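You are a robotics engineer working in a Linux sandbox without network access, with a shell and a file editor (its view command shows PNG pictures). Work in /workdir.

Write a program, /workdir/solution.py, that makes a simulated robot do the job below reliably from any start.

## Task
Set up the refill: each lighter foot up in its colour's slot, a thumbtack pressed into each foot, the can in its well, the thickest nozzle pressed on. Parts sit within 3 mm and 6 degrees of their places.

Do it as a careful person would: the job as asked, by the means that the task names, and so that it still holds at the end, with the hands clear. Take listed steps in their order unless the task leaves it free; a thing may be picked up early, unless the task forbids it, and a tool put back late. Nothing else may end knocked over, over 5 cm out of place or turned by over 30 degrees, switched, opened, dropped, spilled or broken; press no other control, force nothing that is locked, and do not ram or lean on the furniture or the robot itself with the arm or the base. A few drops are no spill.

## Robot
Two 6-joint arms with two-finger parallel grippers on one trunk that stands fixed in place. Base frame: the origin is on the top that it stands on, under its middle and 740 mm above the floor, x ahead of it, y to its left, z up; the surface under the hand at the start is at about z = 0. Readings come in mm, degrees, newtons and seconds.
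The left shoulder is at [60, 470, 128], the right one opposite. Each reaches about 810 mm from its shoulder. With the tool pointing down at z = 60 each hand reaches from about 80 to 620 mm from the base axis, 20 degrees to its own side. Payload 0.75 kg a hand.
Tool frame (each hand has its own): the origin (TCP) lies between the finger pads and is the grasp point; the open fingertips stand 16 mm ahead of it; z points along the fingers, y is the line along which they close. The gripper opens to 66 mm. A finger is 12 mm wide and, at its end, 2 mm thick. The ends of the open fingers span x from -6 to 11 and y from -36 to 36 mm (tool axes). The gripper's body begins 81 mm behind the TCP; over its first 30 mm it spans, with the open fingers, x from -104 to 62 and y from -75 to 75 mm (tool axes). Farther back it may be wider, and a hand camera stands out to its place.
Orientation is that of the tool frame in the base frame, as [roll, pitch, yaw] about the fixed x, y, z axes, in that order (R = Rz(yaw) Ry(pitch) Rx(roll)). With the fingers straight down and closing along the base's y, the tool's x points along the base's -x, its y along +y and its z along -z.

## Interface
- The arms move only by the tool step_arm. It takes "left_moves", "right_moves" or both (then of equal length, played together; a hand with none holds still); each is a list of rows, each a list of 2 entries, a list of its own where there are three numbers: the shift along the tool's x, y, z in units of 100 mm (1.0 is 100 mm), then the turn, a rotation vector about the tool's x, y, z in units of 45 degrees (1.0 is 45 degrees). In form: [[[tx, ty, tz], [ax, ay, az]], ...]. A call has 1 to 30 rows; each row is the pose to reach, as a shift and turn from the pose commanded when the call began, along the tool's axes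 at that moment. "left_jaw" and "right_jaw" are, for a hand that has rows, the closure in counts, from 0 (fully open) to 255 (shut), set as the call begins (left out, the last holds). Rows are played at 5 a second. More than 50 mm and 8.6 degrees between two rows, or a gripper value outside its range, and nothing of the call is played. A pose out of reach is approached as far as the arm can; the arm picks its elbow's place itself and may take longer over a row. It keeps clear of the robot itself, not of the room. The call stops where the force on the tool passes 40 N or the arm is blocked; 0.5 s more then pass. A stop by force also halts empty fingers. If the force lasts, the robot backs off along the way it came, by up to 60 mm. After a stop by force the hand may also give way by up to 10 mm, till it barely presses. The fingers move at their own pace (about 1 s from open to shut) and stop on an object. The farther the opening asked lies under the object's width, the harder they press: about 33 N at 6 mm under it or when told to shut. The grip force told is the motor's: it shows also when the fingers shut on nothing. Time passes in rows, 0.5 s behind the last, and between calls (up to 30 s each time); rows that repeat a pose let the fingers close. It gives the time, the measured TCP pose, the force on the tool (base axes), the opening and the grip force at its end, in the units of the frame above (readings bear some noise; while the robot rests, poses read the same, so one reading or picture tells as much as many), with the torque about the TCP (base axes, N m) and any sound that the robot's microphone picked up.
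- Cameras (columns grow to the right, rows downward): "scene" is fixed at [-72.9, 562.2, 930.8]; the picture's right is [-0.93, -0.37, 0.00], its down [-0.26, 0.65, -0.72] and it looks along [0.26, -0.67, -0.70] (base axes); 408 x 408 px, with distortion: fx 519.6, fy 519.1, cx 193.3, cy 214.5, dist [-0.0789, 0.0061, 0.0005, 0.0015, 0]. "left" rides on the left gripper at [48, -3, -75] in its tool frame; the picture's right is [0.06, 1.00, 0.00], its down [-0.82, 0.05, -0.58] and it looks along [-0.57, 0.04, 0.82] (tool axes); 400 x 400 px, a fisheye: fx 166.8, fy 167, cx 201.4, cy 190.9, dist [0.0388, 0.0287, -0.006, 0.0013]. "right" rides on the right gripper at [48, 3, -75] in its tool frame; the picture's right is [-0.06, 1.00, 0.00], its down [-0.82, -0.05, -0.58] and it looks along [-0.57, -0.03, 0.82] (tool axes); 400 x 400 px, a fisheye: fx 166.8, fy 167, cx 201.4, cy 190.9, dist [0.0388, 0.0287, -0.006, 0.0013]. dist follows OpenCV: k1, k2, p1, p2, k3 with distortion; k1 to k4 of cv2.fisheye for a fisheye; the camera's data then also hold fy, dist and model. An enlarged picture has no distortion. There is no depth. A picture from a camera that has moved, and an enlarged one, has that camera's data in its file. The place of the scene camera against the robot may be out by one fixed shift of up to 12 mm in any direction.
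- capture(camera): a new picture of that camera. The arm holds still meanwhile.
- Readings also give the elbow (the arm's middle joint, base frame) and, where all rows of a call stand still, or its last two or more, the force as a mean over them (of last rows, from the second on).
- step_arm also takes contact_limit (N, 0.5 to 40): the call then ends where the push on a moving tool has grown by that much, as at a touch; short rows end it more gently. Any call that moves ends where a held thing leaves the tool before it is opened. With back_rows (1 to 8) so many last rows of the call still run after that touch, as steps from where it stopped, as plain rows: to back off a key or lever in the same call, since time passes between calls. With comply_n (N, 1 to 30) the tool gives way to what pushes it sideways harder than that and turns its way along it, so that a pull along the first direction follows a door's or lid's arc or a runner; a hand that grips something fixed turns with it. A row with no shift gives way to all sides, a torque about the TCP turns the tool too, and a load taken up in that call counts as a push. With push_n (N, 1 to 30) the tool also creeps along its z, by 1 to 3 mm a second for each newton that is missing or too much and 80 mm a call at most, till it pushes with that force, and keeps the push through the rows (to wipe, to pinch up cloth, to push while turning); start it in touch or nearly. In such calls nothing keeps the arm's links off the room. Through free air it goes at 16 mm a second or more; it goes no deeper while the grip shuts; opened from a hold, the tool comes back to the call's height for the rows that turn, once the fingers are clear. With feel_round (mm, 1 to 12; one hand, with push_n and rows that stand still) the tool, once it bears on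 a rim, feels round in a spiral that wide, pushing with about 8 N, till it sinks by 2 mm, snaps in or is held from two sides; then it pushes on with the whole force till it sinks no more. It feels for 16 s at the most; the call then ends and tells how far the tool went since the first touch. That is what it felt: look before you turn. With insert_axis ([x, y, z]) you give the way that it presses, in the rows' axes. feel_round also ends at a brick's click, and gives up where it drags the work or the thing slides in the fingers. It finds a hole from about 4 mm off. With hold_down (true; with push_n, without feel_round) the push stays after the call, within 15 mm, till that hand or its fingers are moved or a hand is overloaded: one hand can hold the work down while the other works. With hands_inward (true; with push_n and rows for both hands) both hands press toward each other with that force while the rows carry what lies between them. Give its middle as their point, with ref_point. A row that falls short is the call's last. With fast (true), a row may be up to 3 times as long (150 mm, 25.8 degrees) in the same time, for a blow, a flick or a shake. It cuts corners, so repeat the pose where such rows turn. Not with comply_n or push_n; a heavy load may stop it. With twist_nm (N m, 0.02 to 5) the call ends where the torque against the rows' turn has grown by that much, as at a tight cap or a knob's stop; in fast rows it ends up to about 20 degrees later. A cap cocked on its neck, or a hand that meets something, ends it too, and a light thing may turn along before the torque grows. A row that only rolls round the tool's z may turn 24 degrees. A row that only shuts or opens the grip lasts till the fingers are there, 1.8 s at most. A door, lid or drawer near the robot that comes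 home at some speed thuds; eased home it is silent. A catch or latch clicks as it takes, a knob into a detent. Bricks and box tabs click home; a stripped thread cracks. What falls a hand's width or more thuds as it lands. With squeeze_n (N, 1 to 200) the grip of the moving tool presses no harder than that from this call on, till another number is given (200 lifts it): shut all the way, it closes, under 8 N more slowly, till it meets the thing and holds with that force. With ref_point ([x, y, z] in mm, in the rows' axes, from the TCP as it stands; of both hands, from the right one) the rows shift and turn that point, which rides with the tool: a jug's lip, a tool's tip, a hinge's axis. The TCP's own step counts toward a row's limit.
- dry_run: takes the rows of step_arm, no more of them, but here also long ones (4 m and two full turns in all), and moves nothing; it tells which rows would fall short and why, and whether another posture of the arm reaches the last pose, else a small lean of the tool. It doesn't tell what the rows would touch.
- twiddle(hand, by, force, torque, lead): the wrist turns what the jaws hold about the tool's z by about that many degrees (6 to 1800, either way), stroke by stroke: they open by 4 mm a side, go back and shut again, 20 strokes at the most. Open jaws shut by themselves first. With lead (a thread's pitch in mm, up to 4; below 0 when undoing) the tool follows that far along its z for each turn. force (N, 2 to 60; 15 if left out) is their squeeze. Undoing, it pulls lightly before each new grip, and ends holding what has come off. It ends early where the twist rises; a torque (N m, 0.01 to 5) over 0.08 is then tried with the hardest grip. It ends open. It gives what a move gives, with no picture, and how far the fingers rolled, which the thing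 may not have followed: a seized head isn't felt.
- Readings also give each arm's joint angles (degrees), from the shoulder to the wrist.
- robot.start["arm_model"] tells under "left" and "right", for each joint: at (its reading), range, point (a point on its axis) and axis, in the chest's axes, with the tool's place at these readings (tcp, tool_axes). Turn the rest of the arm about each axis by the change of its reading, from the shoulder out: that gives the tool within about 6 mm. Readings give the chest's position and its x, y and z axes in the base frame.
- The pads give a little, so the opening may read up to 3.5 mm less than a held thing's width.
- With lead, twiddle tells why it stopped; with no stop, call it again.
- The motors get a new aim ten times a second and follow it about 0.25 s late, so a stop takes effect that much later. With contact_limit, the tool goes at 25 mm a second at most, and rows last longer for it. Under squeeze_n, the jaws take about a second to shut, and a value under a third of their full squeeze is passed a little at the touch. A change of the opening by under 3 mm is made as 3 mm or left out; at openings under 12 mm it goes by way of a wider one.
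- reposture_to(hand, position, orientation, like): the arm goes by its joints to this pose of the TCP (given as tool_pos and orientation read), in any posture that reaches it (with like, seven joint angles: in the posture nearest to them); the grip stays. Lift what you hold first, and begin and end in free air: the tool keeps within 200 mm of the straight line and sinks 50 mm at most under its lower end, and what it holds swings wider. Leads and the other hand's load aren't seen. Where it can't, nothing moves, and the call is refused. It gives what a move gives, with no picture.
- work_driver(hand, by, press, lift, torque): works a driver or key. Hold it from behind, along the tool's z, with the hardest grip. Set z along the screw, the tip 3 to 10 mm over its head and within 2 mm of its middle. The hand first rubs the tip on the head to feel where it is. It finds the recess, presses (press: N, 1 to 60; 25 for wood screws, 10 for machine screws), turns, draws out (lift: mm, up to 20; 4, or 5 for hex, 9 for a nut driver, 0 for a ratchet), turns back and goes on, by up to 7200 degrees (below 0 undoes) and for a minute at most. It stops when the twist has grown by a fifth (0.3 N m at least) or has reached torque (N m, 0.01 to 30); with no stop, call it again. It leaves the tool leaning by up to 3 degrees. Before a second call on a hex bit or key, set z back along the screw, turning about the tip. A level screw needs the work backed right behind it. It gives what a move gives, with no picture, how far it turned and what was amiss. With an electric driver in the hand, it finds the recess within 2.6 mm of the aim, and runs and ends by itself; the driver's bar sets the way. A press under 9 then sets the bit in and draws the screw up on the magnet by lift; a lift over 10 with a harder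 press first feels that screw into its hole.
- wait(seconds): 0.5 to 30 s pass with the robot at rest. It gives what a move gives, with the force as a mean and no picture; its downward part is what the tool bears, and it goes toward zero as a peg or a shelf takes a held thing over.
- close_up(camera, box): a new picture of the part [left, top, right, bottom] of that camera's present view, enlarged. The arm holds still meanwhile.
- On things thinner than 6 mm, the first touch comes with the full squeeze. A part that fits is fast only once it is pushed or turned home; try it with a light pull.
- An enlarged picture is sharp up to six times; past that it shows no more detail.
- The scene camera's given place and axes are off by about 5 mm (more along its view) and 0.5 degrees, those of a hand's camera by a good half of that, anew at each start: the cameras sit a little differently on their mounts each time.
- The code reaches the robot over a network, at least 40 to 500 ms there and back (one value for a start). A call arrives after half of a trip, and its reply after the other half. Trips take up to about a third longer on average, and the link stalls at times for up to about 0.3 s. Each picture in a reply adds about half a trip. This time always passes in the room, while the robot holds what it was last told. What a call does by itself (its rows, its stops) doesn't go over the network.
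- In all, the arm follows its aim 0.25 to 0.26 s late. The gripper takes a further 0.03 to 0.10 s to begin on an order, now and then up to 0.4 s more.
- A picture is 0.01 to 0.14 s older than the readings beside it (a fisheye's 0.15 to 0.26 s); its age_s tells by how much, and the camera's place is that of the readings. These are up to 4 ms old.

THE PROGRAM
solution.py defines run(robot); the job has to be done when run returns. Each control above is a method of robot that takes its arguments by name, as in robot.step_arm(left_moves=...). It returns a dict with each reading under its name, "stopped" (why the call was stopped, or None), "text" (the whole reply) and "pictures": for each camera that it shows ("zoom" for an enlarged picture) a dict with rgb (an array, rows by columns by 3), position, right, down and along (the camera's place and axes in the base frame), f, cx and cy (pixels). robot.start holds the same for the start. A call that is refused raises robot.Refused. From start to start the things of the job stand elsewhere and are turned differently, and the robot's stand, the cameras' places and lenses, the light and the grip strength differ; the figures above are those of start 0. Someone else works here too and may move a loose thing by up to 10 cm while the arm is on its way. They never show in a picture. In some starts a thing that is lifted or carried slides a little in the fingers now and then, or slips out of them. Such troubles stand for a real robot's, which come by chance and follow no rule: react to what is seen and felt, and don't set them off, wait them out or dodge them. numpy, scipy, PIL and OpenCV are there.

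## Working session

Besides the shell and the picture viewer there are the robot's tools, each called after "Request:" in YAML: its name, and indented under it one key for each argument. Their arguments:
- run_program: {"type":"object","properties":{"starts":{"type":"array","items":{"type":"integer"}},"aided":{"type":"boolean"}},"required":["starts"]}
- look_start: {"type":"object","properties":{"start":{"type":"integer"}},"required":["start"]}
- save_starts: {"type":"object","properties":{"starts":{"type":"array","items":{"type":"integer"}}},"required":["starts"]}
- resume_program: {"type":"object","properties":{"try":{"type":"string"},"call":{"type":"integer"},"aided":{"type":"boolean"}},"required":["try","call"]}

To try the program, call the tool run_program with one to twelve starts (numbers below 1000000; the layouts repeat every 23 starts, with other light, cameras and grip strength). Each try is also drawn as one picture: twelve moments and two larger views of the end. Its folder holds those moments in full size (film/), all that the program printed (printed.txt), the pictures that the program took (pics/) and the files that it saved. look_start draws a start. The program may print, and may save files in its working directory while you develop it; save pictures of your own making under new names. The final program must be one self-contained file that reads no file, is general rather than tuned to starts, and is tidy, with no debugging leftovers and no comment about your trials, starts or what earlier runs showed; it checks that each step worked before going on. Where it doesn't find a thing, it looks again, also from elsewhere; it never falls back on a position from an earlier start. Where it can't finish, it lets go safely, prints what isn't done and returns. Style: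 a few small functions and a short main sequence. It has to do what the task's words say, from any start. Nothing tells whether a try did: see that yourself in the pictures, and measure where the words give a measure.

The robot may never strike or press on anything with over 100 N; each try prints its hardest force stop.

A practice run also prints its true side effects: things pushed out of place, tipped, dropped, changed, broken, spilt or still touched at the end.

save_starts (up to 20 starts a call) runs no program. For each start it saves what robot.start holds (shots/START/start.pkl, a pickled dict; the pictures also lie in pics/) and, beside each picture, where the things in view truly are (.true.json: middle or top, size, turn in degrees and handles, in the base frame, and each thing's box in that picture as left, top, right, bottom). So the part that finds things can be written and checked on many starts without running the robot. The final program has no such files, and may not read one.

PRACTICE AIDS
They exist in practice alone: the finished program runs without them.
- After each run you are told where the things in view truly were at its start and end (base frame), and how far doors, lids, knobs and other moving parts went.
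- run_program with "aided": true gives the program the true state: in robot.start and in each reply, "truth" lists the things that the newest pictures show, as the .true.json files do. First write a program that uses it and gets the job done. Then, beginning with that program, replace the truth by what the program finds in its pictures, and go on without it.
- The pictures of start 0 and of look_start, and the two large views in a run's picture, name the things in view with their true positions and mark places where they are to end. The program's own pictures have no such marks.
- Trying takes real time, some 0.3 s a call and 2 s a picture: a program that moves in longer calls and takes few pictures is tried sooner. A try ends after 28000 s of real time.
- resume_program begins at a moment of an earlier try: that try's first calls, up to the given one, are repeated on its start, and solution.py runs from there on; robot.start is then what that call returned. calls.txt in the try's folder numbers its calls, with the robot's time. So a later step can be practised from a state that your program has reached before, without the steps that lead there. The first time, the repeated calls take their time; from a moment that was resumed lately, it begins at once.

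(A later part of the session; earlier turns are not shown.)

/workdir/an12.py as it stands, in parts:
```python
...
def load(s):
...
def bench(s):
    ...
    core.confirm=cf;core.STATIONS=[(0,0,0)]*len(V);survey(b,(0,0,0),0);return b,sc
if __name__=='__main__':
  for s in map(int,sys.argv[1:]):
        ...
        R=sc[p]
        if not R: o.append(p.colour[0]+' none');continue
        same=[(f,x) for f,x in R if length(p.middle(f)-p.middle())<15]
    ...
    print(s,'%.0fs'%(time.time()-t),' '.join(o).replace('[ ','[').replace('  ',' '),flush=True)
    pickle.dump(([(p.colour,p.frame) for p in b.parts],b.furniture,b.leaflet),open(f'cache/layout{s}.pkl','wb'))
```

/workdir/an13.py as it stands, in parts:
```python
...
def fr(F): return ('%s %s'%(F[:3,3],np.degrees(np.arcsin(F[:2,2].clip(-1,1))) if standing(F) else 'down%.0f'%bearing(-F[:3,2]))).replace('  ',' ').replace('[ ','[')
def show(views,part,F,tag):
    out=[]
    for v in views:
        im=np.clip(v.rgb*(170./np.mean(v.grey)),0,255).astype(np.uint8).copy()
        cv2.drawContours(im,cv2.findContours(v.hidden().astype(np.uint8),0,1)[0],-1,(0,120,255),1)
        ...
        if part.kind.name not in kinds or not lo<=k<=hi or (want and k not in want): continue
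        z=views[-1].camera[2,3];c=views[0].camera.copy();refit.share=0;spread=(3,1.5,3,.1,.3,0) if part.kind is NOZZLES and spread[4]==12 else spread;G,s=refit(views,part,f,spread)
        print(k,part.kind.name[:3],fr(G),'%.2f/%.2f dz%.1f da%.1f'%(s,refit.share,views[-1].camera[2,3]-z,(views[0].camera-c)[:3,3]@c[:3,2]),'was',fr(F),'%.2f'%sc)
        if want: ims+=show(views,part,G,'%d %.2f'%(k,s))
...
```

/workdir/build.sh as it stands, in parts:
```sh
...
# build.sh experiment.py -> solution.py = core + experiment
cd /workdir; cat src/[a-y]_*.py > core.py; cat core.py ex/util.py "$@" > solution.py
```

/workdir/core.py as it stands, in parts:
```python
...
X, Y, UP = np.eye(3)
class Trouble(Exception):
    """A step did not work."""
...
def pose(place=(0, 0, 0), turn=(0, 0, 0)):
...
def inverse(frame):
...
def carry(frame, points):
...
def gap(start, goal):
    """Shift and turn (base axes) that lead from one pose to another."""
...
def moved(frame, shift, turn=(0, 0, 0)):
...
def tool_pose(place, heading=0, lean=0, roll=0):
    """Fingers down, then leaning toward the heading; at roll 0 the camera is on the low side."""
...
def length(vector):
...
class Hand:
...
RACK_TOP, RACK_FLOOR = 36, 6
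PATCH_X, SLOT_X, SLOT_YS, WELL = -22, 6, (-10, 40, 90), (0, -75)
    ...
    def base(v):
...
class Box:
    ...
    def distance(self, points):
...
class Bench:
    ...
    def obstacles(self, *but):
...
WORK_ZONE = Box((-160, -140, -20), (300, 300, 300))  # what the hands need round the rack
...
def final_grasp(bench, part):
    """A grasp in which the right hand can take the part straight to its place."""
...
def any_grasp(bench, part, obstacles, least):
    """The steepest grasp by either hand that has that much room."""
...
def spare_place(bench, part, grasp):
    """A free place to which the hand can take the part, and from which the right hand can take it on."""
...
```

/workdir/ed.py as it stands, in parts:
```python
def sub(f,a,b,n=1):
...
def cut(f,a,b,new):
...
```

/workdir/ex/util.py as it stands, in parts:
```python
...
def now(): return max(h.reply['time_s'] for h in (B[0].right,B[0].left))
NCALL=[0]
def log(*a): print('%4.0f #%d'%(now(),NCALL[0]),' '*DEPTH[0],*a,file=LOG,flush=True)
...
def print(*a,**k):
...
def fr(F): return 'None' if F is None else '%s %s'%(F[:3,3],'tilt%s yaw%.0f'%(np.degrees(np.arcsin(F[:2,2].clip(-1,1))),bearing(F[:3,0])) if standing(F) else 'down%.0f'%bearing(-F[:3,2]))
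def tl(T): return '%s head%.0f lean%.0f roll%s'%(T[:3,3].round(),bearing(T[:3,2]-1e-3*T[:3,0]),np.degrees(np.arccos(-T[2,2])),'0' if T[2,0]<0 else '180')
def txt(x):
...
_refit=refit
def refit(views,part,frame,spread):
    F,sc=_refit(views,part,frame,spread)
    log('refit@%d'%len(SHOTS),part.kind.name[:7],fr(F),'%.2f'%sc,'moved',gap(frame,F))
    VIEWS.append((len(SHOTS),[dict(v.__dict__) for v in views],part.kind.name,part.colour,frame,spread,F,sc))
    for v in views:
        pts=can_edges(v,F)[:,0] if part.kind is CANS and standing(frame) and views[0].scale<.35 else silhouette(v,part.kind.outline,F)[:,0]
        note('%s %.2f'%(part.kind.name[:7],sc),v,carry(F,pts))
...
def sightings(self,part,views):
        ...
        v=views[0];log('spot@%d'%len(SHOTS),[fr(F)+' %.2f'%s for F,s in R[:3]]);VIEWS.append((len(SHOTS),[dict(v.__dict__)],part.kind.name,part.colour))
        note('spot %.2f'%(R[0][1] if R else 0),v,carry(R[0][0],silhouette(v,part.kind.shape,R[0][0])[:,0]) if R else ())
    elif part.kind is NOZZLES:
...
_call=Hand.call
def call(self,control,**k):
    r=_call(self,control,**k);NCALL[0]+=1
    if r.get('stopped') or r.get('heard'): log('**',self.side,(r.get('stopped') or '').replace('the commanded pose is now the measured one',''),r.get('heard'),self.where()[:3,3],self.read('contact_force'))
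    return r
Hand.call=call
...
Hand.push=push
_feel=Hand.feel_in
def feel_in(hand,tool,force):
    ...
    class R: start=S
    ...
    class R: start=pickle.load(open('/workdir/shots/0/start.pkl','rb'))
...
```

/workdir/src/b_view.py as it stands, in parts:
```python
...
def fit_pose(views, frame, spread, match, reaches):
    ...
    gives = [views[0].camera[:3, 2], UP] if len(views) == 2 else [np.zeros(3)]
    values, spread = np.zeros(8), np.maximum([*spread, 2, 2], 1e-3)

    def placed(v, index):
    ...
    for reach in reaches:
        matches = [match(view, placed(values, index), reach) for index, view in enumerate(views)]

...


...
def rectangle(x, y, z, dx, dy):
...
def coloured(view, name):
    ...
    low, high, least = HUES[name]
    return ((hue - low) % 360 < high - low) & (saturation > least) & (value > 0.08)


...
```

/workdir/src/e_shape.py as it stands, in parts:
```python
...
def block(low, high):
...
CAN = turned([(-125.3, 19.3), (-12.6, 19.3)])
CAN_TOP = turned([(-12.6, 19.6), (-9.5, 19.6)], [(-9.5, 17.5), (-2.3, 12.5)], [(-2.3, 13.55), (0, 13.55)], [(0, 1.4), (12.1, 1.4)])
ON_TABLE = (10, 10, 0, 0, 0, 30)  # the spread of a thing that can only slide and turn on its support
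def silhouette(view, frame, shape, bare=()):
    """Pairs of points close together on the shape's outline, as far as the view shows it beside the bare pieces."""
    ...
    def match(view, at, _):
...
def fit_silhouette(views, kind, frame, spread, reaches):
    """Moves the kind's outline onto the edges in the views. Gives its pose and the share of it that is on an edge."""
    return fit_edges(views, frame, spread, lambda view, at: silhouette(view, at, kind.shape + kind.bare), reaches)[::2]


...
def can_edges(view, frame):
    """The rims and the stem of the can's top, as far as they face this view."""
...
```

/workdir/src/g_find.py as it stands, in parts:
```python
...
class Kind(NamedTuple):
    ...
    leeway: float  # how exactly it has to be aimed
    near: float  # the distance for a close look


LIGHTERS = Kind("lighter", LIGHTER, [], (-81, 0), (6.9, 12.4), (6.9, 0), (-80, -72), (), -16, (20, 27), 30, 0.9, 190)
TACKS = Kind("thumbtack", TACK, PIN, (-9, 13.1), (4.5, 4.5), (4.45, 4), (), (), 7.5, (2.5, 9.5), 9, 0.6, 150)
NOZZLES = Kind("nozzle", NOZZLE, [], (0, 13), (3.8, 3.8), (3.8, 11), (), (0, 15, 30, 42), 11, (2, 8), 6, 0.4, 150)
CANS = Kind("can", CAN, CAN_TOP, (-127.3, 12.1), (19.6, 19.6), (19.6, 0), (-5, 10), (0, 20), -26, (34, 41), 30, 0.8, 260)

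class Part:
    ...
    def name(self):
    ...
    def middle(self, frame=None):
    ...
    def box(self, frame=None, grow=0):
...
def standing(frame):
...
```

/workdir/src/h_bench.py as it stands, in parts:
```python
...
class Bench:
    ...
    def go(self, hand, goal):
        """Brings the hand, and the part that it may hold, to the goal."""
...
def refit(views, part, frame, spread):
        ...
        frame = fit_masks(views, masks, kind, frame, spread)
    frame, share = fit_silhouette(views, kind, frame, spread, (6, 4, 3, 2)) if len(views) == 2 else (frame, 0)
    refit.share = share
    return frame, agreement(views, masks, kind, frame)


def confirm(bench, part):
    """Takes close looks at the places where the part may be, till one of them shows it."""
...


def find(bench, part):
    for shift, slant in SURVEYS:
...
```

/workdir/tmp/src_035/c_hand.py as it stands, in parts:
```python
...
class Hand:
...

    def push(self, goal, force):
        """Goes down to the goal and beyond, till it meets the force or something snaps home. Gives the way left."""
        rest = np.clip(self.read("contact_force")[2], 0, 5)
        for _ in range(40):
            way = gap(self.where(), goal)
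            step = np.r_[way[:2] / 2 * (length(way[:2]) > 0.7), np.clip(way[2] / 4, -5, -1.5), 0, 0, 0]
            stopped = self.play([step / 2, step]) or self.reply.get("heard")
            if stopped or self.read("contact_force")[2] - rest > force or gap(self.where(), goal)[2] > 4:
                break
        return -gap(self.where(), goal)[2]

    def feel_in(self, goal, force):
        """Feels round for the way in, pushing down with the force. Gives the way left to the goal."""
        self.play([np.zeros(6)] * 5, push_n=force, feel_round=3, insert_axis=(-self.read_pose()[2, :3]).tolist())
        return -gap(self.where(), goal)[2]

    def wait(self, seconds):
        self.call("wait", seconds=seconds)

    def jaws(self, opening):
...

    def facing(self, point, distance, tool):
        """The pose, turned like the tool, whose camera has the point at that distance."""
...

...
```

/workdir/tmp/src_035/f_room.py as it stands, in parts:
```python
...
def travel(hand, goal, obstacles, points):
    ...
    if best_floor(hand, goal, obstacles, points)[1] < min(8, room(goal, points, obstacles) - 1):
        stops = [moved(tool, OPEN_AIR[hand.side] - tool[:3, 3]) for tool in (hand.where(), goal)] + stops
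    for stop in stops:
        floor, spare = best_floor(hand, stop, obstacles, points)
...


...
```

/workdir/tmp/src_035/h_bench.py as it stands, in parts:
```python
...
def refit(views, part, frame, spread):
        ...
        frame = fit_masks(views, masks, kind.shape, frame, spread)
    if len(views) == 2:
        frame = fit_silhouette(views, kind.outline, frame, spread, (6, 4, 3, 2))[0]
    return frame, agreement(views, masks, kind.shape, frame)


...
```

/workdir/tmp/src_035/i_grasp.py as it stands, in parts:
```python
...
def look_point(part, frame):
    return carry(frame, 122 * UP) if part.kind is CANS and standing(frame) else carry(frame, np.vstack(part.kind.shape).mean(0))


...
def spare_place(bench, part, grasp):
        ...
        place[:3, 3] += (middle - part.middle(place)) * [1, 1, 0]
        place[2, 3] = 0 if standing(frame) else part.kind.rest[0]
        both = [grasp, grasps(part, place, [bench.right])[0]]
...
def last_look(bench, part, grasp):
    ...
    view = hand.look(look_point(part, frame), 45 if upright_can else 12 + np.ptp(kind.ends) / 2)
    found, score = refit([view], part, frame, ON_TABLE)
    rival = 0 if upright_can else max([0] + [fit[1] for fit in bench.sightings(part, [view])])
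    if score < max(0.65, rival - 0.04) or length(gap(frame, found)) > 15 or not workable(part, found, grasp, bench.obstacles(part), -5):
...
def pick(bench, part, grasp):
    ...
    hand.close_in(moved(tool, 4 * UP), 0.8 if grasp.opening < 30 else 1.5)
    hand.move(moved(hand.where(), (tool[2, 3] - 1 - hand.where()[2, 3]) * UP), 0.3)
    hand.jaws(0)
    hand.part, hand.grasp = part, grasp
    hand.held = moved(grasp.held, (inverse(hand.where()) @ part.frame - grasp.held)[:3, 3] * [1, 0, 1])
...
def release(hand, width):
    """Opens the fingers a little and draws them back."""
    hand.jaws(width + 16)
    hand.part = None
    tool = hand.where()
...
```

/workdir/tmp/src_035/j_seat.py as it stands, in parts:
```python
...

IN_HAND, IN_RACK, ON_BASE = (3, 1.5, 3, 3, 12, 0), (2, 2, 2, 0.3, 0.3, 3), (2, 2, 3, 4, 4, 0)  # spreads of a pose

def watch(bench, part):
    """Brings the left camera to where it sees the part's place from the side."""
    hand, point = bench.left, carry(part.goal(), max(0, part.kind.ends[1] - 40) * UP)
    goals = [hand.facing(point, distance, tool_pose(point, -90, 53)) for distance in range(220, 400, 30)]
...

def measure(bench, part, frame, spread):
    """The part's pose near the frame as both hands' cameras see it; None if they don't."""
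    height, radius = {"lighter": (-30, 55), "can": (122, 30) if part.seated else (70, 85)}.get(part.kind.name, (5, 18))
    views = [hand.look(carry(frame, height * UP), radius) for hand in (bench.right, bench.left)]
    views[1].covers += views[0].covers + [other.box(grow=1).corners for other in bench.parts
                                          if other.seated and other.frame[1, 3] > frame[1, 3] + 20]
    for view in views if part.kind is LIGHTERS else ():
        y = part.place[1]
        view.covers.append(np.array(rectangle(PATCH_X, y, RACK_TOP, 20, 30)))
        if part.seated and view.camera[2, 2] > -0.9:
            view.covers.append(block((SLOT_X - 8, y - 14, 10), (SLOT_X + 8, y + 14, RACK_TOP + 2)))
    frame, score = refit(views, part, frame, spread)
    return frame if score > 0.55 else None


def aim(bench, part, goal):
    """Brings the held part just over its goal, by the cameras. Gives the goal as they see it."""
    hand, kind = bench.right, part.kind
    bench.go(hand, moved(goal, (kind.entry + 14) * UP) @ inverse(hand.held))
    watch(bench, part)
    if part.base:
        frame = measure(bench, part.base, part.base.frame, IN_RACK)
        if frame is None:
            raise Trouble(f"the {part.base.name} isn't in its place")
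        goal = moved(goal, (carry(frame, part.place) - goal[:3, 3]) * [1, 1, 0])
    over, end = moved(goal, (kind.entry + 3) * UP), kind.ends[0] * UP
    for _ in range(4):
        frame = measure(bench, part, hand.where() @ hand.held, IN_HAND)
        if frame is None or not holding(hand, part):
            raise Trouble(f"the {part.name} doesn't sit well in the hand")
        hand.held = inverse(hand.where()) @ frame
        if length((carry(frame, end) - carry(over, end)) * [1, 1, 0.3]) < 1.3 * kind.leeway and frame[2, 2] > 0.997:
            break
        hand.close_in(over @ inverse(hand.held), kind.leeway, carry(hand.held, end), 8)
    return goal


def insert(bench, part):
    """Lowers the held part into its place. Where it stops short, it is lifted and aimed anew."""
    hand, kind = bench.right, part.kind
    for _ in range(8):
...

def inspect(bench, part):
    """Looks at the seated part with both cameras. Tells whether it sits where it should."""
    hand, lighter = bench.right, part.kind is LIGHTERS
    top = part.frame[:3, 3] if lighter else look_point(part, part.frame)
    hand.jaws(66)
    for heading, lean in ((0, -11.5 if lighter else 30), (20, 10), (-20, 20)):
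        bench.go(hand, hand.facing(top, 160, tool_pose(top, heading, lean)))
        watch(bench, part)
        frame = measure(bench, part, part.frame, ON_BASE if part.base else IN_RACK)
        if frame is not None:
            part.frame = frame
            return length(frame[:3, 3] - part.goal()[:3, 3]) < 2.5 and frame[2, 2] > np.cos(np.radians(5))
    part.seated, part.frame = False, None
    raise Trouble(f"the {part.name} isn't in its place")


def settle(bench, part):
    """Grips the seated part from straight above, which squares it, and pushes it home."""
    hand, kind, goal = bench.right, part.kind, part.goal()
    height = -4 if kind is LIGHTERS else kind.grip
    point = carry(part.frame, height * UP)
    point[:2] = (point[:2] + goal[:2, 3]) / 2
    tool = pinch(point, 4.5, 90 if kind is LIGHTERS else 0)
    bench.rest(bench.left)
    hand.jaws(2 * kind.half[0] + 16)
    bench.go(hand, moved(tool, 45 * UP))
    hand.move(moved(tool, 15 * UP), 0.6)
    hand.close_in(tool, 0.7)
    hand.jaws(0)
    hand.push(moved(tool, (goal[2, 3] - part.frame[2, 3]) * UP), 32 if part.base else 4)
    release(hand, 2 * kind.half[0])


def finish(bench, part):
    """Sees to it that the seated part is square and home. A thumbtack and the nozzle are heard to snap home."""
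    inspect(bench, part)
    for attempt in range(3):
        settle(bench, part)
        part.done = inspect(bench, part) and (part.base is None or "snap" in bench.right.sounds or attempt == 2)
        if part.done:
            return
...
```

```bash
cd /workdir && cat > e1.py <<'E'
from ed import *
sub('b_view.py','(value > 0.08)','(value > 0.03)')
sub('b_view.py','''    values, spread = np.zeros(8), np.maximum([*spread, 2, 2], 1e-3)
''','''    values, spread = np.zeros(8), np.maximum([*spread, 0, 0], 1e-3)
''')
sub('b_view.py','''        matches = [match(''','''        spread[6:] = 2 if reach < reaches[0] else 1e-3
        matches = [match(''')
# gentle grip, easing off
sub('c_hand.py','''    def facing(''','''    def grip(self):
        """Shuts the fingers gently, then with their whole force."""
        for squeeze, rows in ((6, 8), (200, 3)):
            self.play([np.zeros(6)] * rows, squeeze_n=squeeze, **{f"{self.side}_jaw": 255})

    def facing(''')
cut('c_hand.py','    def push(','    def feel_in','''    def push(self, goal, force):
        """Goes down to the goal and beyond, till it meets the force or something snaps home. Gives the way left."""
        rest = np.clip(self.read("contact_force")[2], 0, 5)
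        for _ in range(40):
            way = gap(self.where(), goal)
            step = np.r_[way[:2] / 2 * (length(way[:2]) > 0.7), np.clip(way[2] / 4, -5, -1.5), 0, 0, 0]
            stopped = self.play([step / 2, step]) or self.reply.get("heard")
            if stopped or self.read("contact_force")[2] - rest > force or gap(self.where(), goal)[2] > 4:
                break
        return -gap(self.where(), goal)[2]

    def ease_off(self):
        """Takes back what it still presses down with."""
        for _ in range(12):
            if self.read("contact_force")[2] < 7:
                break
            self.play([np.r_[self.read("contact_force")[2] / 8 * UP, 0, 0, 0]] * 2)

''')
sub('i_grasp.py','''    hand.jaws(width + 16)
''','''    hand.ease_off()
    hand.jaws(width + 16)
''')
sub('i_grasp.py','''    hand.move(moved(hand.where(), (tool[2, 3] - 1 - hand.where()[2, 3]) * UP), 0.3)
    hand.jaws(0)
''','''    hand.move(moved(hand.where(), (tool[2, 3] - (not standing(part.frame)) - hand.where()[2, 3]) * UP), 0.3)
    hand.grip()
''')
sub('i_grasp.py','''    return carry(frame, 122 * UP) if part.kind is CANS and standing(frame) else carry(frame, np.vstack(part.kind.shape).mean(0))''',
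'''    return frame[:3, 3] if part.kind is CANS and standing(frame) else carry(frame, np.vstack(part.kind.shape).mean(0))''')
sub('i_grasp.py','''0 if standing(frame) else part.kind.rest[0]''','''-part.kind.ends[0] if standing(frame) else part.kind.rest[0]''')
sub('i_grasp.py','''    found, score = refit([view], part, frame, ON_TABLE)
''','''    found, score = refit([view], part, frame, (10, 10, 0, 0, 0, 0) if standing(frame) else ON_TABLE)
''')
sub('f_room.py','''        stops = [moved(tool, OPEN_AIR[hand.side] - tool[:3, 3]) for tool in (hand.where(), goal)] + stops
''','''        detour = [moved(tool, OPEN_AIR[hand.side] - tool[:3, 3]) for tool in (hand.where(), goal)]
        stops = [stop for stop in detour if hand.solve(stop) is not None] + stops
''')
cut('h_bench.py','def confirm','def find(','''def close_look(bench, part, frame):
    """The part as a close look at the frame shows it, with its score."""
    kind = part.kind
    view = bench.look(part.middle(frame), kind.near + 20, 30 + np.ptp(kind.ends) / 2, 35 * (kind is CANS and standing(frame)))
    return (bench.sightings(part, [view] if view else []) + [(frame, 0)])[0]


def confirm(bench, part):
    """Takes close looks at the places where the part may be, till one of them shows it."""
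    while part.hints:
        hint, part.frame = part.hints.pop(0), None
        frame, score = close_look(bench, part, hint)
        if score > 0.4 and (length(part.middle(frame) - part.middle(hint)) > 25 or standing(frame) != standing(hint)):
            frame, score = close_look(bench, part, frame)
        if part.kind is CANS and score > 0.4 and standing(frame):
            view = bench.look(frame[:3, 3], 190, 45, 25)
            frame, score = refit([view], part, frame, (10, 10, 0, 0, 0, 0)) if view else (frame, 0)
        if score > 0.66:
            part.frame, part.hints = frame, [frame]
            return True
    part.frame = None
    return False


''')
sub('h_bench.py','''    frame, share = fit_silhouette(views, kind, frame, spread, (6, 4, 3, 2)) if len(views) == 2 else (frame, 0)
    refit.share = share
''','''    if len(views) == 2:
        frame = fit_silhouette(views, kind, frame, spread, (6, 4, 3, 2))
''')
sub('e_shape.py','''onto the edges in the views. Gives its pose and the share of it that is on an edge."""''','''onto the edges in the views."""''')
sub('e_shape.py','kind.shape + kind.bare), reaches)[::2]','kind.shape + kind.bare), reaches)[0]')
sub('g_find.py','    near: float ','    swivel: float  # how far it may turn in the fingers\n    near: float ')
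sub('g_find.py','30, 0.9, 190','30, 0.9, 12, 190');sub('g_find.py','9, 0.6, 150','9, 0.6, 12, 150');sub('g_find.py','6, 0.4, 150','6, 0.4, 0.2, 150');sub('g_find.py','30, 0.8, 260','30, 0.8, 12, 260')
sub('g_find.py','(0, 15, 30, 42), 11,','(0, 15, 30, 42), 11.5,')
sub('j_seat.py','IN_HAND, IN_RACK, ON_BASE = (3, 1.5, 3, 3, 12, 0), (2, 2, 2, 0.3, 0.3, 3), (2, 2, 3, 4, 4, 0)','IN_RACK, ON_BASE = (2, 2, 2, 0.3, 0.3, 3), (2, 2, 3, 4, 4, 0)')
sub('j_seat.py','carry(part.goal(), max(0, part.kind.ends[1] - 40) * UP)','part.goal()[:3, 3] - 27 * UP * (part.kind is CANS)')
cut('j_seat.py','def measure','def inspect','''def measure(bench, part, frame, spread):
    """The part's pose near the frame as both hands' cameras see it; None if they don't."""
    height, radius = {"lighter": (-30, 55), "can": (-5, 30) if part.seated else (-57, 85)}.get(part.kind.name, (5, 18))
    views = [hand.look(carry(frame, height * UP), radius) for hand in (bench.right, bench.left)]
    views[1].covers += views[0].covers + [other.box(grow=1).corners for other in bench.parts
                                          if other.seated and other.frame[1, 3] > frame[1, 3] + 20]
    for view in views if part.kind is LIGHTERS else ():
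        y = part.place[1]
        view.covers.append(np.array(rectangle(PATCH_X, y, RACK_TOP, 20, 30)))
        if part.seated and view.camera[2, 2] > -0.9:
            view.covers.append(block((SLOT_X - 8, y - 14, 10), (SLOT_X + 8, y + 14, RACK_TOP + 2)))
    height = views[1].camera[2, 3]
    frame, score = refit(views, part, frame, spread)
    if score < (0.4 if part.kind is TACKS and not part.seated else 0.55):
        return None
    return moved(frame, (height - views[1].camera[2, 3]) / 2 * UP)


def aim(bench, part, goal):
    """Brings the held part just over its goal, by the cameras. Gives the goal as they see it."""
    hand, kind = bench.right, part.kind
    bench.go(hand, moved(goal, (kind.entry + 14) * UP) @ inverse(hand.held))
    watch(bench, part)
    if part.base:
        frame = measure(bench, part.base, pose(part.base.frame[:3, 3]), IN_RACK)
        if frame is None:
            raise Trouble(f"the {part.base.name} isn't in its place")
        goal = moved(goal, carry(frame, part.place) - goal[:3, 3])
    over, end = moved(goal, (kind.entry + 3) * UP), kind.ends[0] * UP
    for _ in range(4):
        frame = measure(bench, part, hand.where() @ hand.held, (3, 1.5, 3, kind.swivel / 4, kind.swivel, 0))
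        if frame is None or not holding(hand, part):
            raise Trouble(f"the {part.name} doesn't sit well in the hand")
        hand.held = inverse(hand.where()) @ frame
        if length((carry(frame, end) - carry(over, end)) * [1, 1, 0.3]) < 1.3 * kind.leeway and frame[2, 2] > 0.997:
            break
        hand.close_in(over @ inverse(hand.held), kind.leeway, carry(hand.held, end), 8)
    return goal


def insert(bench, part):
    """Lowers the held part into its place. Where it stops short, it is lifted and aimed anew."""
    hand, kind = bench.right, part.kind
    for _ in range(8):
        goal = seating(bench, part, hand.held)
        if goal is None:
            break
        tool = aim(bench, part, goal) @ inverse(hand.held)
        left = hand.push(tool, 6)
        if part.base is None and left > 6:
            left = hand.feel_in(tool, 9)
        elif kind is TACKS and 5 < left < kind.entry - 2:
            left = hand.push(tool, 8)
        if left < 0.6 * kind.entry + (kind is TACKS) and holding(hand, part):
            part.frame, part.seated = moved(goal, left * UP), True
            return release(hand, 2 * kind.half[1])
        hand.move(moved(hand.where(), 15 * UP), 0.5)
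    raise Trouble(f"the {part.name} doesn't go in")


''')
s=open('src/j_seat.py').read()
s=s[:s.index('def inspect')]+'''def inspect(bench, part):
    """Looks at the seated part with both cameras. Tells whether it sits where it should."""
    hand, lighter = bench.right, part.kind is LIGHTERS
    top = part.frame[:3, 3] if lighter else look_point(part, part.frame)
    hand.jaws(66)
    for heading, lean in ((0, -11.5 if lighter else 30), (20, 10), (-20, 20)):
        if not hand.reaches(hand.facing(top, 160, tool_pose(top, heading, lean))):
            continue
        bench.go(hand, hand.facing(top, 160, tool_pose(top, heading, lean)))
        watch(bench, part)
        frame = measure(bench, part, pose(part.frame[:3, 3]), ON_BASE if part.base else IN_RACK)
        if frame is not None:
            part.frame = frame
            return length(frame[:3, 3] - part.goal()[:3, 3]) < (4 if lighter else 2.7) and frame[2, 2] > np.cos(np.radians(5))
    part.seated, part.frame = False, None
    raise Trouble(f"the {part.name} isn't in its place")


def settle(bench, part):
    """Grips the seated part from straight above, across the way it leans, which squares it, and pushes it home."""
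    hand, kind, goal = bench.right, part.kind, part.goal()
    point = carry(part.frame, (-4 if kind is LIGHTERS else kind.grip) * UP)
    point[:2] = (point[:2] + goal[:2, 3]) / 2
    leans_x = abs(part.frame[0, 2]) > abs(part.frame[1, 2]) + 0.04
    tool = pinch(point, 4.5, 90 if kind is LIGHTERS or leans_x else 0)
    bench.rest(bench.left)
    hand.jaws(2 * kind.half[0] + 16)
    bench.go(hand, moved(tool, 45 * UP))
    hand.move(moved(tool, 15 * UP), 0.6)
    hand.close_in(tool, 0.7)
    hand.grip()
    tool = moved(tool, goal[:3, 3] - [*point[:2], part.frame[2, 3]])
    hand.push(tool, 30 if part.base else 4)
    if hand.reply.get("heard"):
        part.frame = goal
    release(hand, 2 * kind.half[0])


def finish(bench, part):
    """Sees to it that the seated part is square and home. A thumbtack and the nozzle are heard to snap home."""
    inspect(bench, part)
    for attempt in range(3):
        settle(bench, part)
        part.done = inspect(bench, part) and (part.base is None or "snap" in bench.right.sounds or attempt == 2)
        if part.done:
            return
    raise Trouble(f"the {part.name} doesn't sit right")
'''
open('src/j_seat.py','w').write(s)
s=open('ex/util.py').read()
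s=s.replace("np.arccos(-T[2,2])","np.arccos(np.clip(-T[2,2],-1,1))")
s=s.replace("""pts=can_edges(v,F)[:,0] if part.kind is CANS and standing(frame) and views[0].scale<.35 else silhouette(v,part.kind.outline,F)[:,0]""",
"""pts=np.r_[can_edges(v,F),silhouette(v,F,CAN,CAN_TOP)][:,0] if part.kind is CANS and standing(frame) else silhouette(v,F,part.kind.shape+part.kind.bare)[:,0]""")
s=s.replace("silhouette(v,part.kind.shape,R[0][0])","silhouette(v,R[0][0],part.kind.shape+part.kind.bare)")
s=s.replace("""    F,sc=_refit(views,part,frame,spread)
    log('refit@%d'%len(SHOTS),part.kind.name[:7],fr(F),'%.2f'%sc,'moved',gap(frame,F))
    VIEWS.append((len(SHOTS),[dict(v.__dict__) for v in views],""","""    D=[dict(v.__dict__) for v in views];F,sc=_refit(views,part,frame,spread)
    log('refit@%d'%len(SHOTS),part.kind.name[:7],fr(F),'%.2f'%sc,'moved',gap(frame,F)[:3],'dz%.1f'%(views[-1].camera[2,3]-D[-1]['camera'][2,3]))
    VIEWS.append((len(SHOTS),D,""")
s=s.replace("""    r=_call(self,control,**k);NCALL[0]+=1
""","""    r=_call(self,control,**k);NCALL[0]+=1
    if r['time_s']>CAP[0]: raise RuntimeError('cap')
""").replace("NCALL=[0]","NCALL=[0];CAP=[3200]")
s=s.replace("_feel=Hand.feel_in","""_grip=Hand.grip
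def grip(hand):
    o=[];p=hand.play
    def play(*a,**k):
        r=p(*a,**k);o.append('%.1f/%.0fN/%.0f'%(hand.read('width'),hand.read('gripper_force'),hand.read('contact_force')[2]));return r
    hand.play=play
    try: _grip(hand)
    finally: del hand.play
    log('grip',*o)
Hand.grip=grip
_feel=Hand.feel_in""")
open('ex/util.py','w').write(s)
E
python e1.py && ./build.sh ex/full.py && sed -i 's/refit.share=0;//; s/%.2f\/%.2f dz/%.2f dz/; s/(s,refit.share,/(s,/' an13.py && python an13.py 4 thumbtack 90 170 | grep -v down | cut -c1-100;python an13.py 2 thumbtack 40 110 | grep -v down | cut -c1-100; python an13.py 5 can,nozzle 225 246
```

```text
97 thu [8.3 -10.6 115.1] [1.4 -4.3] 0.80 dz0.5 da0.7 was [8.1 -10.5 114.9] [1.8 -4.4] 0.51
104 thu [9.9 -10.6 114. ] [1.4 -1.7] 0.67 dz0.6 da0.4 was [9.7 -10.5 113.9] [1.6 -1.8] 0.53
116 thu [8.8 -6.4 108.9] [-14.2 -1.4] 0.88 dz0.8 da0.8 was [8.7 -6.4 108.7] [-14.2 -1.3] 0.88
118 thu [7.7 -8.9 101. ] [-0.6 0.2] 0.91 dz0.4 da-0.4 was [7.6 -8.9 101.1] [-1.1 0. ] 0.89
120 thu [6.6 -9.5 100.1] [3.4 0.2] 0.89 dz-0.0 da-0.0 was [6.6 -9.5 100.1] [3.3 0.2] 0.89
122 thu [8.5 -9.8 100.3] [-4.5 0.9] 0.89 dz0.8 da0.2 was [8.5 -9.8 99.9] [-4.6 0.9] 0.89
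124 thu [6.5 -9.4 91.9] [0.2 -2.5] 0.95 dz-0.2 da0.4 was [6.5 -9.4 91.8] [0.3 -2.3] 0.93
126 thu [6.6 -9.1 88.5] [-0.6 -1.1] 0.93 dz1.2 da1.0 was [6.6 -9. 87.7] [-0.4 -1. ] 0.94
136 thu [8.5 38.9 118.7] [1.7 -1.7] 0.80 dz1.0 da1.0 was [8.5 38.9 118.4] [1.9 -1.8] 0.52
143 thu [9.1 38.6 107.5] [1.2 -1.7] 0.81 dz0.9 da1.7 was [9.1 38.7 107.4] [1.3 -1.8] 0.60
145 thu [6.2 40.6 100.9] [1.2 -0. ] 0.76 dz-0.0 da0.6 was [6.1 40.6 100.7] [-0.3 -0. ] 0.46
152 thu [9.6 38.4 117.4] [3.3 -2.9] 0.82 dz0.0 da1.1 was [9.4 38.5 117.3] [1.8 -2.9] 0.68
154 thu [6. 40.3 99.5] [-0.6 -0.1] 0.68 dz0.8 da1.9 was [5.9 40.4 98.9] [-2. -0.1] 0.37
161 thu [12.6 38.8 107.1] [-1.2 3.2] 0.70 dz-0.9 da-2.7 was [12.1 38.7 107.9] [-4.9 3. ] 0.61
163 thu [5.  40.2 100.3] [-3.8 -0.4] 0.82 dz0.5 da1.6 was [5.  40.2 100.2] [-2.8 -0.6] 0.81
165 thu [6. 41.1 91.5] [-2.7 -0.7] 0.89 dz-0.4 da0.8 was [5.9 41.1 91.4] [-3.2 -0.4] 0.86
167 thu [6.5 40.9 87.9] [-1.8 -0.4] 0.91 dz0.2 da0.9 was [6.3 41. 87.6] [-1.2 -0.4] 0.90
46 thu [6.9 -10.5 105.1] [0.3 1.5] 0.57 dz-0.3 da-1.0 was [7. -10.4 105.4] [1.3 0.9] 0.29
53 thu [7. -11.1 114.2] [-0.4 0.8] 0.86 dz-0.4 da1.7 was [6.8 -11. 114.2] [0.7 0.6] 0.86
55 thu [6.1 -9.9 98.8] [-0.2 -0.3] 0.91 dz-0.2 da-1.1 was [6.1 -10.  98.9] [-0.  0.2] 0.87
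57 thu [5.8 -9.8 91. ] [-2.4 -0.9] 0.93 dz-0.1 da-0.3 was [5.9 -9.8 91.2] [-2.6 -0.9] 0.92
59 thu [6.4 -9.6 87.6] [-1.3 0.2] 0.93 dz0.3 da0.6 was [6.3 -9.6 87.3] [-0.9 0.2] 0.93
74 thu [6.  39.6 108.5] [2.6 1.8] 0.49 dz0.5 da0.0 was [5.9 39.6 108.3] [2.1 1.8] 0.43
81 thu [6.2 44.1 111.8] [-0.4 2.1] 0.82 dz0.2 da1.9 was [6.2 44.1 111.7] [-0.1 2.1] 0.82
83 thu [6.4 40.1 99. ] [0. -0.2] 0.87 dz0.3 da0.8 was [6.4 40.2 98.9] [1. -0.2] 0.87
85 thu [5.9 40.5 91.9] [-1.2 1.1] 0.88 dz0.4 da0.2 was [6.1 40.6 91.6] [-0.9 1.1] 0.88
87 thu [6.7 40.2 87.5] [-1.4 0.4] 0.89 dz0.2 da1.0 was [6.5 40.2 87.2] [-0.4 0.2] 0.89
102 thu [6.4 91.5 101.6] [-1. -1.] 0.80 dz-0.5 da1.4 was [7.3 91.6 101.4] [4.3 -0.8] 0.71
104 thu [5.8 89.9 98.9] [-2.6 -0.4] 0.75 dz1.1 da3.5 was [5.5 89.9 97.9] [-1. -0.8] 0.74
106 thu [4.3 90.2 91.3] [-7.5 0. ] 0.89 dz-0.6 da-0.1 was [4.4 90.2 91.3] [-7.6 -0.1] 0.88
108 thu [3.9 90.4 91.7] [-8.7 -0.8] 0.91 dz-0.4 da-0.0 was [3.9 90.4 92. ] [-9. -1.] 0.90
110 thu [3.9 90.3 91.7] [-9.6 -0.6] 0.90 dz-0.3 da0.2 was [3.9 90.3 91.9] [-10.  -0.7] 0.90
225 can [0.1 -73.6 134.5] [-0.2 -0.1] 0.96 dz0.0 da-0.6 was [0.4 -73.6 134.5] [-0.4 -0.1] 0.90
228 noz [-141.2 -13.2  -0. ] [-0. 0.] 0.86 dz0.0 da0.0 was [-141.2 -13.2  0. ] [0. 0.] 0.85
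230 can [0.2 -73.2 135.9] [-0.4 -0.1] 0.87 dz0.6 da-1.7 was [0.9 -73.3 135.2] [-0.7 0.1] 0.80
232 noz [3.1 -72.9 164.4] [-0.6 -0.3] 0.94 dz0.0 da-3.0 was [2.9 -73.6 164.2] [2.7 2.8] 0.86
234 noz [0.5 -72.9 150.4] [-0. -0.1] 0.85 dz-0.0 da-1.6 was [0.4 -73.4 150.4] [1.2 2. ] 0.83
236 can [0. -73.6 136.4] [-0.4 -0.1] 0.93 dz1.5 da-2.2 was [1.3 -73.6 134.9] [-0.7 0. ] 0.72
238 noz [0.7 -73.4 162.9] [-0.5 -0.4] 0.86 dz0.3 da-2.0 was [0.7 -74.1 162.5] [1.8 3. ] 0.82
240 noz [1.1 -73.4 149.8] [-0.1 0.1] 0.82 dz-0.3 da-1.0 was [1.2 -73.6 150.1] [-0.9 0.8] 0.85
242 can [0.2 -73.4 136.3] [-0.4 -0.1] 0.87 dz1.0 da-1.9 was [1.3 -73.6 135.1] [-0.7 0. ] 0.70
244 noz [1.2 -74. 161. ] [0. 0.2] 0.84 dz-0.7 da-0.5 was [1.3 -74.1 161.6] [-1.8 0.3] 0.88
246 noz [0.8 -73.5 151.1] [-0.2 -0.1] 0.85 dz0.0 da0.5 was [0.9 -73.5 151.1] [-1. -0.1] 0.87
```

```bash
cd /workdir && sed -i "s/if not R: o.append/if not R or p.frame is None: o.append/" an12.py && (python an12.py 0 1 2 3 4 5 6 7 8 9 > tmp/s_a.txt 2>&1 & python an12.py 10 11 12 13 14 15 16 17 18 19 > tmp/s_b.txt 2>&1; wait); cat tmp/s_a.txt tmp/s_b.txt
```

```text
0 5s p[-26 -213]93/91/86 y[-139 -189]97/94/94 r[ 44 -193]90/85 g[-184 176]84/81/76R g[-188 102]83/77/76 g[63 23]66/65 b[-100  -1]65u b[ 7 -59]68/45 alt66
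1 6s p[-70 -191]96/95/91 y[-156 -195]96/96/93 r[ 66 -263]85 g[-142 118]86/82/78 g[-88 159]83/80/78 g[ 82 -176]74/71 b[74 27]32u b[-74 -336]71u/59u alt64
2 5s p[-50 -261]96/94 y[-139 -229]97/95 r[ 63 -209]90/90 g[-184  98]77/71R/69R g[-200  45]76/68R/66R g[112 -125]69/62R b[83 -77]62u b[ 5 -58]67/47 alt57
3 5s p[-38 -236]96/96/92 y[-171 -114]93/90/45R r[ 36 -197]86/80 g[-56 134]80/78R/77 g[86 109]71/69/62 g[-134 303]68/66 b[-124 202]94u/93u/90u b[62 -79]63/46u/38u alt54
4 6s p[-83 -257]97/95 y[-158 -178]96/93/92 r[ 4 -231]91/89 g[-185 138]83/81/80 g[-43 203]82/75 g[-64 60]76/74/72 b[-77 141]88u/85u/83u b[ 34 -274]70/62u alt64
5 6s p[-45 -255]96/95 y[-182 -133]96/94/93 r[ 29 -164]94/92/89 g[-161 175]88/77/76 g[-20 189]82/79/72 g[-133 -305]80/70 b[-62 -112]92u/78u b[-141 -12]63u/62u/50u alt52
6 5s p[ 77 -156]94/93 y[-139 -228]97/96 r[ -7 -271]94/86 g[100 50]82/70/68 g[62 186]75/74R/71 g none b[-267 130]92u/85u/74u b[-111 192]67u/63u/55u alt64
7 6s p[-72 -187]95/94 y[-211 -145]91/91/88 r[ 24 -203]90/88/85 g[-204  53]86/83/82 g[-63 48]81/80/76 g[-150 -201]81/78/77 b[55 47]86u b[-179 -35]68u/61u/53u alt60
8 5s p[-99 -221]93/91 y[-187 -161]97/95/95 r[ 13 -253]89/88 g[-73 166]79/77/76 g[91 -91]71/67R g[92 -11]67/66R b[29 259]54u b[ 5 -143]76u/62u/54u alt62
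9 5s p[-142 -193]96/93/88 y[-222 -108]79/79 r[-54 -224]88/82/81 g[-46 156]79/78/77R g[-70 -44]76/74/68 g[-41 72]69/65 b[-179  71]94u/92u/92u b[ 4 117]84/80 alt59
10 6s p[-54 -241]96/96 y[-194 -114]93/91/87 r[ 24 -266]96/91 g[-62 -171]82/81/78 g[-1 224]79/78R g[77 -80]75/75R b[-74 200]95u/90u/84u b[-196  58]70u/66u/53u alt54
11 5s p[-76 -246]95 y[-230 -170]97/96/94 r[ 7 -259]92/85 g[40 195]86/80/79 g[-112 188]85/77/76R g[-249  4]73/68R b[71 -87]79u/66u b[-170 -114]77/70/62 alt63
12 6s p[-28 -211]95/94/86 y[-208 -143]97/94/93 r[ 55 -242]85 g[-130 214]83/69R/68 g[-229  0]81/75/70R g[-204 -34]78/73R/72R b[-46 207]83u/64u/37u b[-169 -42]68u/52u/51u alt48
13 6s p[-74 -254]96/91 y[-135 -209]96/96 r[ 31 -248]87/87 g[-38 206]80/68R/62R g[-252 -133]79/73 g[ 38 -156]77/74/70 b[-69 106]86u/82u/65u b[47 67]71/71/62 alt66
14 6s p[-45 -189]95/92/89 y[-184 -159]94/89/83 r[ 7 -257]90/88 g[-14 180]89/83/82 g[-231 150]84/81/78 g[-177 189]83/81/76 b[-179  24]92u/85u/56u b[-161 -61]53u/41u/39u alt45
15 5s p[-24 -236]93/92 y[-119 -225]96 r[ 64 -203]92/87 g[ 54 -125]83/75R g[-145 179]81/81/79 g[-74 -116]80/79/71 b[-47 219]91u/72u b[79 51]66/60R alt66
16 5s p[-170 -170]97/95/93 y[-231 -128]96/92/88 r[-42 -182]92/91/87 g[73 187]84/77 g[-163 223]77/72 g[67 24]74/70 b[-58 -43]90u/84u b[ 73 -148]59u/51u alt51
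17 6s p[-33 -239]96/95/89 y[-227 -109]95/88 r[ 35 -208]93/91/87 g[-83 17]82/80/78 g[-69 252]81/73 g[-71 -82]76/76/75 b[-69 94]74u/69u/65u b[-113 158]75/74/71 alt62
18 5s p[-31 -203]97/90/87 y[-161 -206]83/82 r[102 -227]85/84 g[ 26 -199]84/81/80 g[-218 104]82/81R/77 g[108 -38]70/70 b[-178 -44]89u/89u/77u b[80 -20]67/63 alt51
19 4s p[-48 -202]95/91/78 y[-223 -120]83/81/80 r[ 88 -156]84/82 g[51 234]80/68R g[ 2 -132]74/70/60 g[95 20]66/66R b[-239  95]95u/92u/90u b[ 26 -240]71/67/58u alt42
```

```bash
cd /workdir && cat > an16.py <<'E'
from an12 import *
def layout(s):
    b=bench(s);P,b.furniture,b.leaflet=pickle.load(open(f'cache/layout{s}.pkl','rb'))
    for p,(c,f) in zip(b.parts,P): p.colour,p.frame=c,f
    return b
def gtxt(p,g):
    T=p.frame@inverse(g.held);return '%s%d'%(g.hand.side[0].upper(),np.degrees(np.arccos(np.clip(-T[2,2],-1,1)))+.5)
def plan(b,p):
    g=final_grasp(b,p)
    if g: return 'f'+gtxt(p,g)[1:]
    for least in (6,1,-1,-3):
        g=any_grasp(b,p,b.obstacles(p),least)
        if g: return 'a%d:%s'%(least,gtxt(p,g))
    return 'NONE'
if __name__=='__main__':
  for s in map(int,sys.argv[1:]):
    t=time.time();b=layout(s);o=[]
    o.append('can '+plan(b,b.can));b.can.frame=pose((-260,-40,127.3))
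    for p in b.parts:
        if p is b.can or p.frame is None: continue
        r=plan(b,p);o.append(p.colour[0]+(str(p.middle()[:2].astype(int)) if r[0]!='f' and r[:2]!='a6' else ' ')+r);p.frame=p.goal();p.seated=True
    print(s,'%.0fs'%(time.time()-t),' | '.join(o).replace('[ ','[').replace('  ',' '),flush=True)
E
(python an16.py 0 1 2 3 4 5 6 7 8 9 > tmp/s_a.txt 2>&1 & python an16.py 10 11 12 13 14 15 16 17 18 19 > tmp/s_b.txt 2>&1; wait); cat tmp/s_a.txt tmp/s_b.txt
```

```text
0 8s can f0 | p f40 | y f40 | r[ 44 -193]a1:R10 | g f0 | g[-188 102]a1:R10 | g[63 23]a-3:R10 | b[ 7 -59]NONE
1 4s can f0 | p f40 | y[-156 -195]a1:R10 | r f40 | g[-142 118]a1:R10 | g f0 | g[ 82 -176]a1:R10 | b f0
2 7s can f0 | p f40 | y f40 | r f40 | g[-184  98]a1:R10 | g[-200  45]a1:R0 | g f0 | b[ 5 -58]NONE
3 10s can f20 | p f40 | y[-171 -114]a1:R10 | r f40 | g[-56 134]a1:R0 | g[86 109]NONE | g[-134 303]a1:L10 | b[62 -79]a1:R0
4 10s can f20 | p f40 | y[-158 -178]a1:R0 | r f30 | g[-185 138]a1:R10 | g[-43 203]a1:L10 | g[-64 60]a1:R20 | b[ 34 -274]a1:R10
5 3s can f0 | p f40 | y[-182 -133]a1:R10 | r f40 | g f40 | g f30 | g[-133 -305]a1:R0 | b f0
6 9s can NONE | p f40 | y f40 | r f40 | g[100 50]a-1:R10 | g[62 186]a1:L30 | b f15
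7 4s can f0 | p[-72 -187]a1:R10 | y[-211 -145]a1:R20 | r f40 | g f0 | g[-63 48]a1:R10 | g f10 | b f30
8 9s can a6:L0 | p[-99 -221]a1:R0 | y[-187 -161]a1:R0 | r f40 | g[-73 166]a1:R10 | g[91 -91]a1:R10 | g[92 -11]a1:R10 | b f0
9 14s can f0 | p[-142 -193]a1:R20 | y[-222 -108]NONE | r f40 | g[-46 156]a1:R0 | g[-70 -44]a-3:R0 | g[-41 72]NONE | b[ 4 117]NONE
10 3s can f20 | p f40 | y f10 | r f40 | g f20 | g[-1 224]a1:L10 | g f0 | b f0
11 8s can f0 | p f40 | y[-230 -170]NONE | r f40 | g[40 195]a1:L10 | g f10 | g[-249  4]NONE | b[-170 -114]a1:R10
12 6s can f20 | p f40 | y[-208 -143]a1:R0 | r f40 | g[-130 214]a1:R10 | g[-229  0]a1:R30 | g[-204 -34]a1:R30 | b f0
13 12s can f0 | p f40 | y[-135 -209]a1:R40 | r[ 31 -248]a-1:R40 | g[-38 206]a1:R10 | g[-252 -133]NONE | g[ 38 -156]a1:R10 | b[47 67]NONE
14 6s can f0 | p f30 | y f40 | r f40 | g[-14 180]a1:L10 | g[-231 150]a1:R10 | g[-177 189]a1:R0 | b f0
15 6s can f20 | p f40 | y f40 | r f40 | g[ 54 -125]a1:R0 | g f10 | g f0 | b[79 51]NONE
16 9s can f0 | p[-170 -170]a1:R0 | y[-231 -128]NONE | r f40 | g[73 187]a1:L30 | g[-163 223]a1:R10 | g[67 24]a1:R10 | b f0
17 6s can f0 | p f40 | y[-227 -109]NONE | r f40 | g[-83 17]a-3:R10 | g f40 | g[-71 -82]a1:R0 | b f0
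18 3s can f0 | p f40 | y[-161 -206]a1:R30 | r f40 | g f10 | g[-218 104]a1:R0 | g f0 | b f0
19 9s can f0 | p f40 | y[-223 -120]NONE | r f40 | g[51 234]a1:L10 | g[ 2 -132]a-3:R30 | g[95 20]a-1:R10 | b f10
```

```bash
cd /workdir && python - <<'E'
s=open('an16.py').read()
s=s.replace("o.append('can '+plan(b,b.can));b.can.frame=pose((-260,-40,127.3))","""g=next(filter(None,(any_grasp(b,b.can,b.obstacles(b.can),l) for l in (6,1,-1,-3))),None)
    if g and WORK_ZONE.distance(b.can.middle())<0:
        try: b.can.frame=spare_place(b,b.can,g);o.append('can->%s'%b.can.middle()[:2].astype(int))
        except Trouble as e: o.append(str(e))
    else: o.append('can stays %s %s'%(b.can.middle()[:2].astype(int),g is not None))""")
s=s.replace("if r[0]!='f' and r[:2]!='a6' else ' ')+r);","if r[0]!='f' and r[:2]!='a1' else ' ')+r);").replace("' | '.join(o)","' | '.join(x for x in o if ' f' not in x and ' a1' not in x)")
open('an16.py','w').write(s)
E
(python an16.py 0 1 2 3 4 5 6 7 8 9 > tmp/s_a.txt 2>&1 & python an16.py 10 11 12 13 14 15 16 17 18 19 > tmp/s_b.txt 2>&1; wait); cat tmp/s_a.txt tmp/s_b.txt
```

```text
0 10s can->[-260 -60] | g[63 23]a-3:R10 | b[ 7 -59]NONE
1 5s can->[-260 -39]
2 6s can->[-260 -80] | b[ 5 -58]NONE
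3 15s can->[-220 180] | g[86 109]NONE
4 12s can->[-260 -20]
5 5s can->[-260  40]
6 12s can stays [-267 130] False | g[100 50]a-1:R10 | b[-111 192]a6:R15
7 3s can->[-200 160]
8 11s can->[-200 160]
9 15s can stays [-179  71] True | g[-70 -44]a-3:R10 | g[-41 72]NONE | b[ 4 117]NONE
10 4s can->[-200 160]
11 7s can->[-220 100] | y[-230 -170]NONE
12 6s can->[-220 160]
13 12s can->[-240  0] | r[ 31 -248]a-1:R40 | b[47 67]NONE
14 8s can stays [-179  24] True
15 12s can->[-219 160] | b[79 51]NONE
16 9s can->[-240  40]
17 5s can->[-260  60] | g[-83 17]a-3:R10
18 3s can stays [-178 -44] True
19 9s can stays [-239  95] True | g[ 2 -132]a-3:R30 | g[95 20]a-1:R10
```

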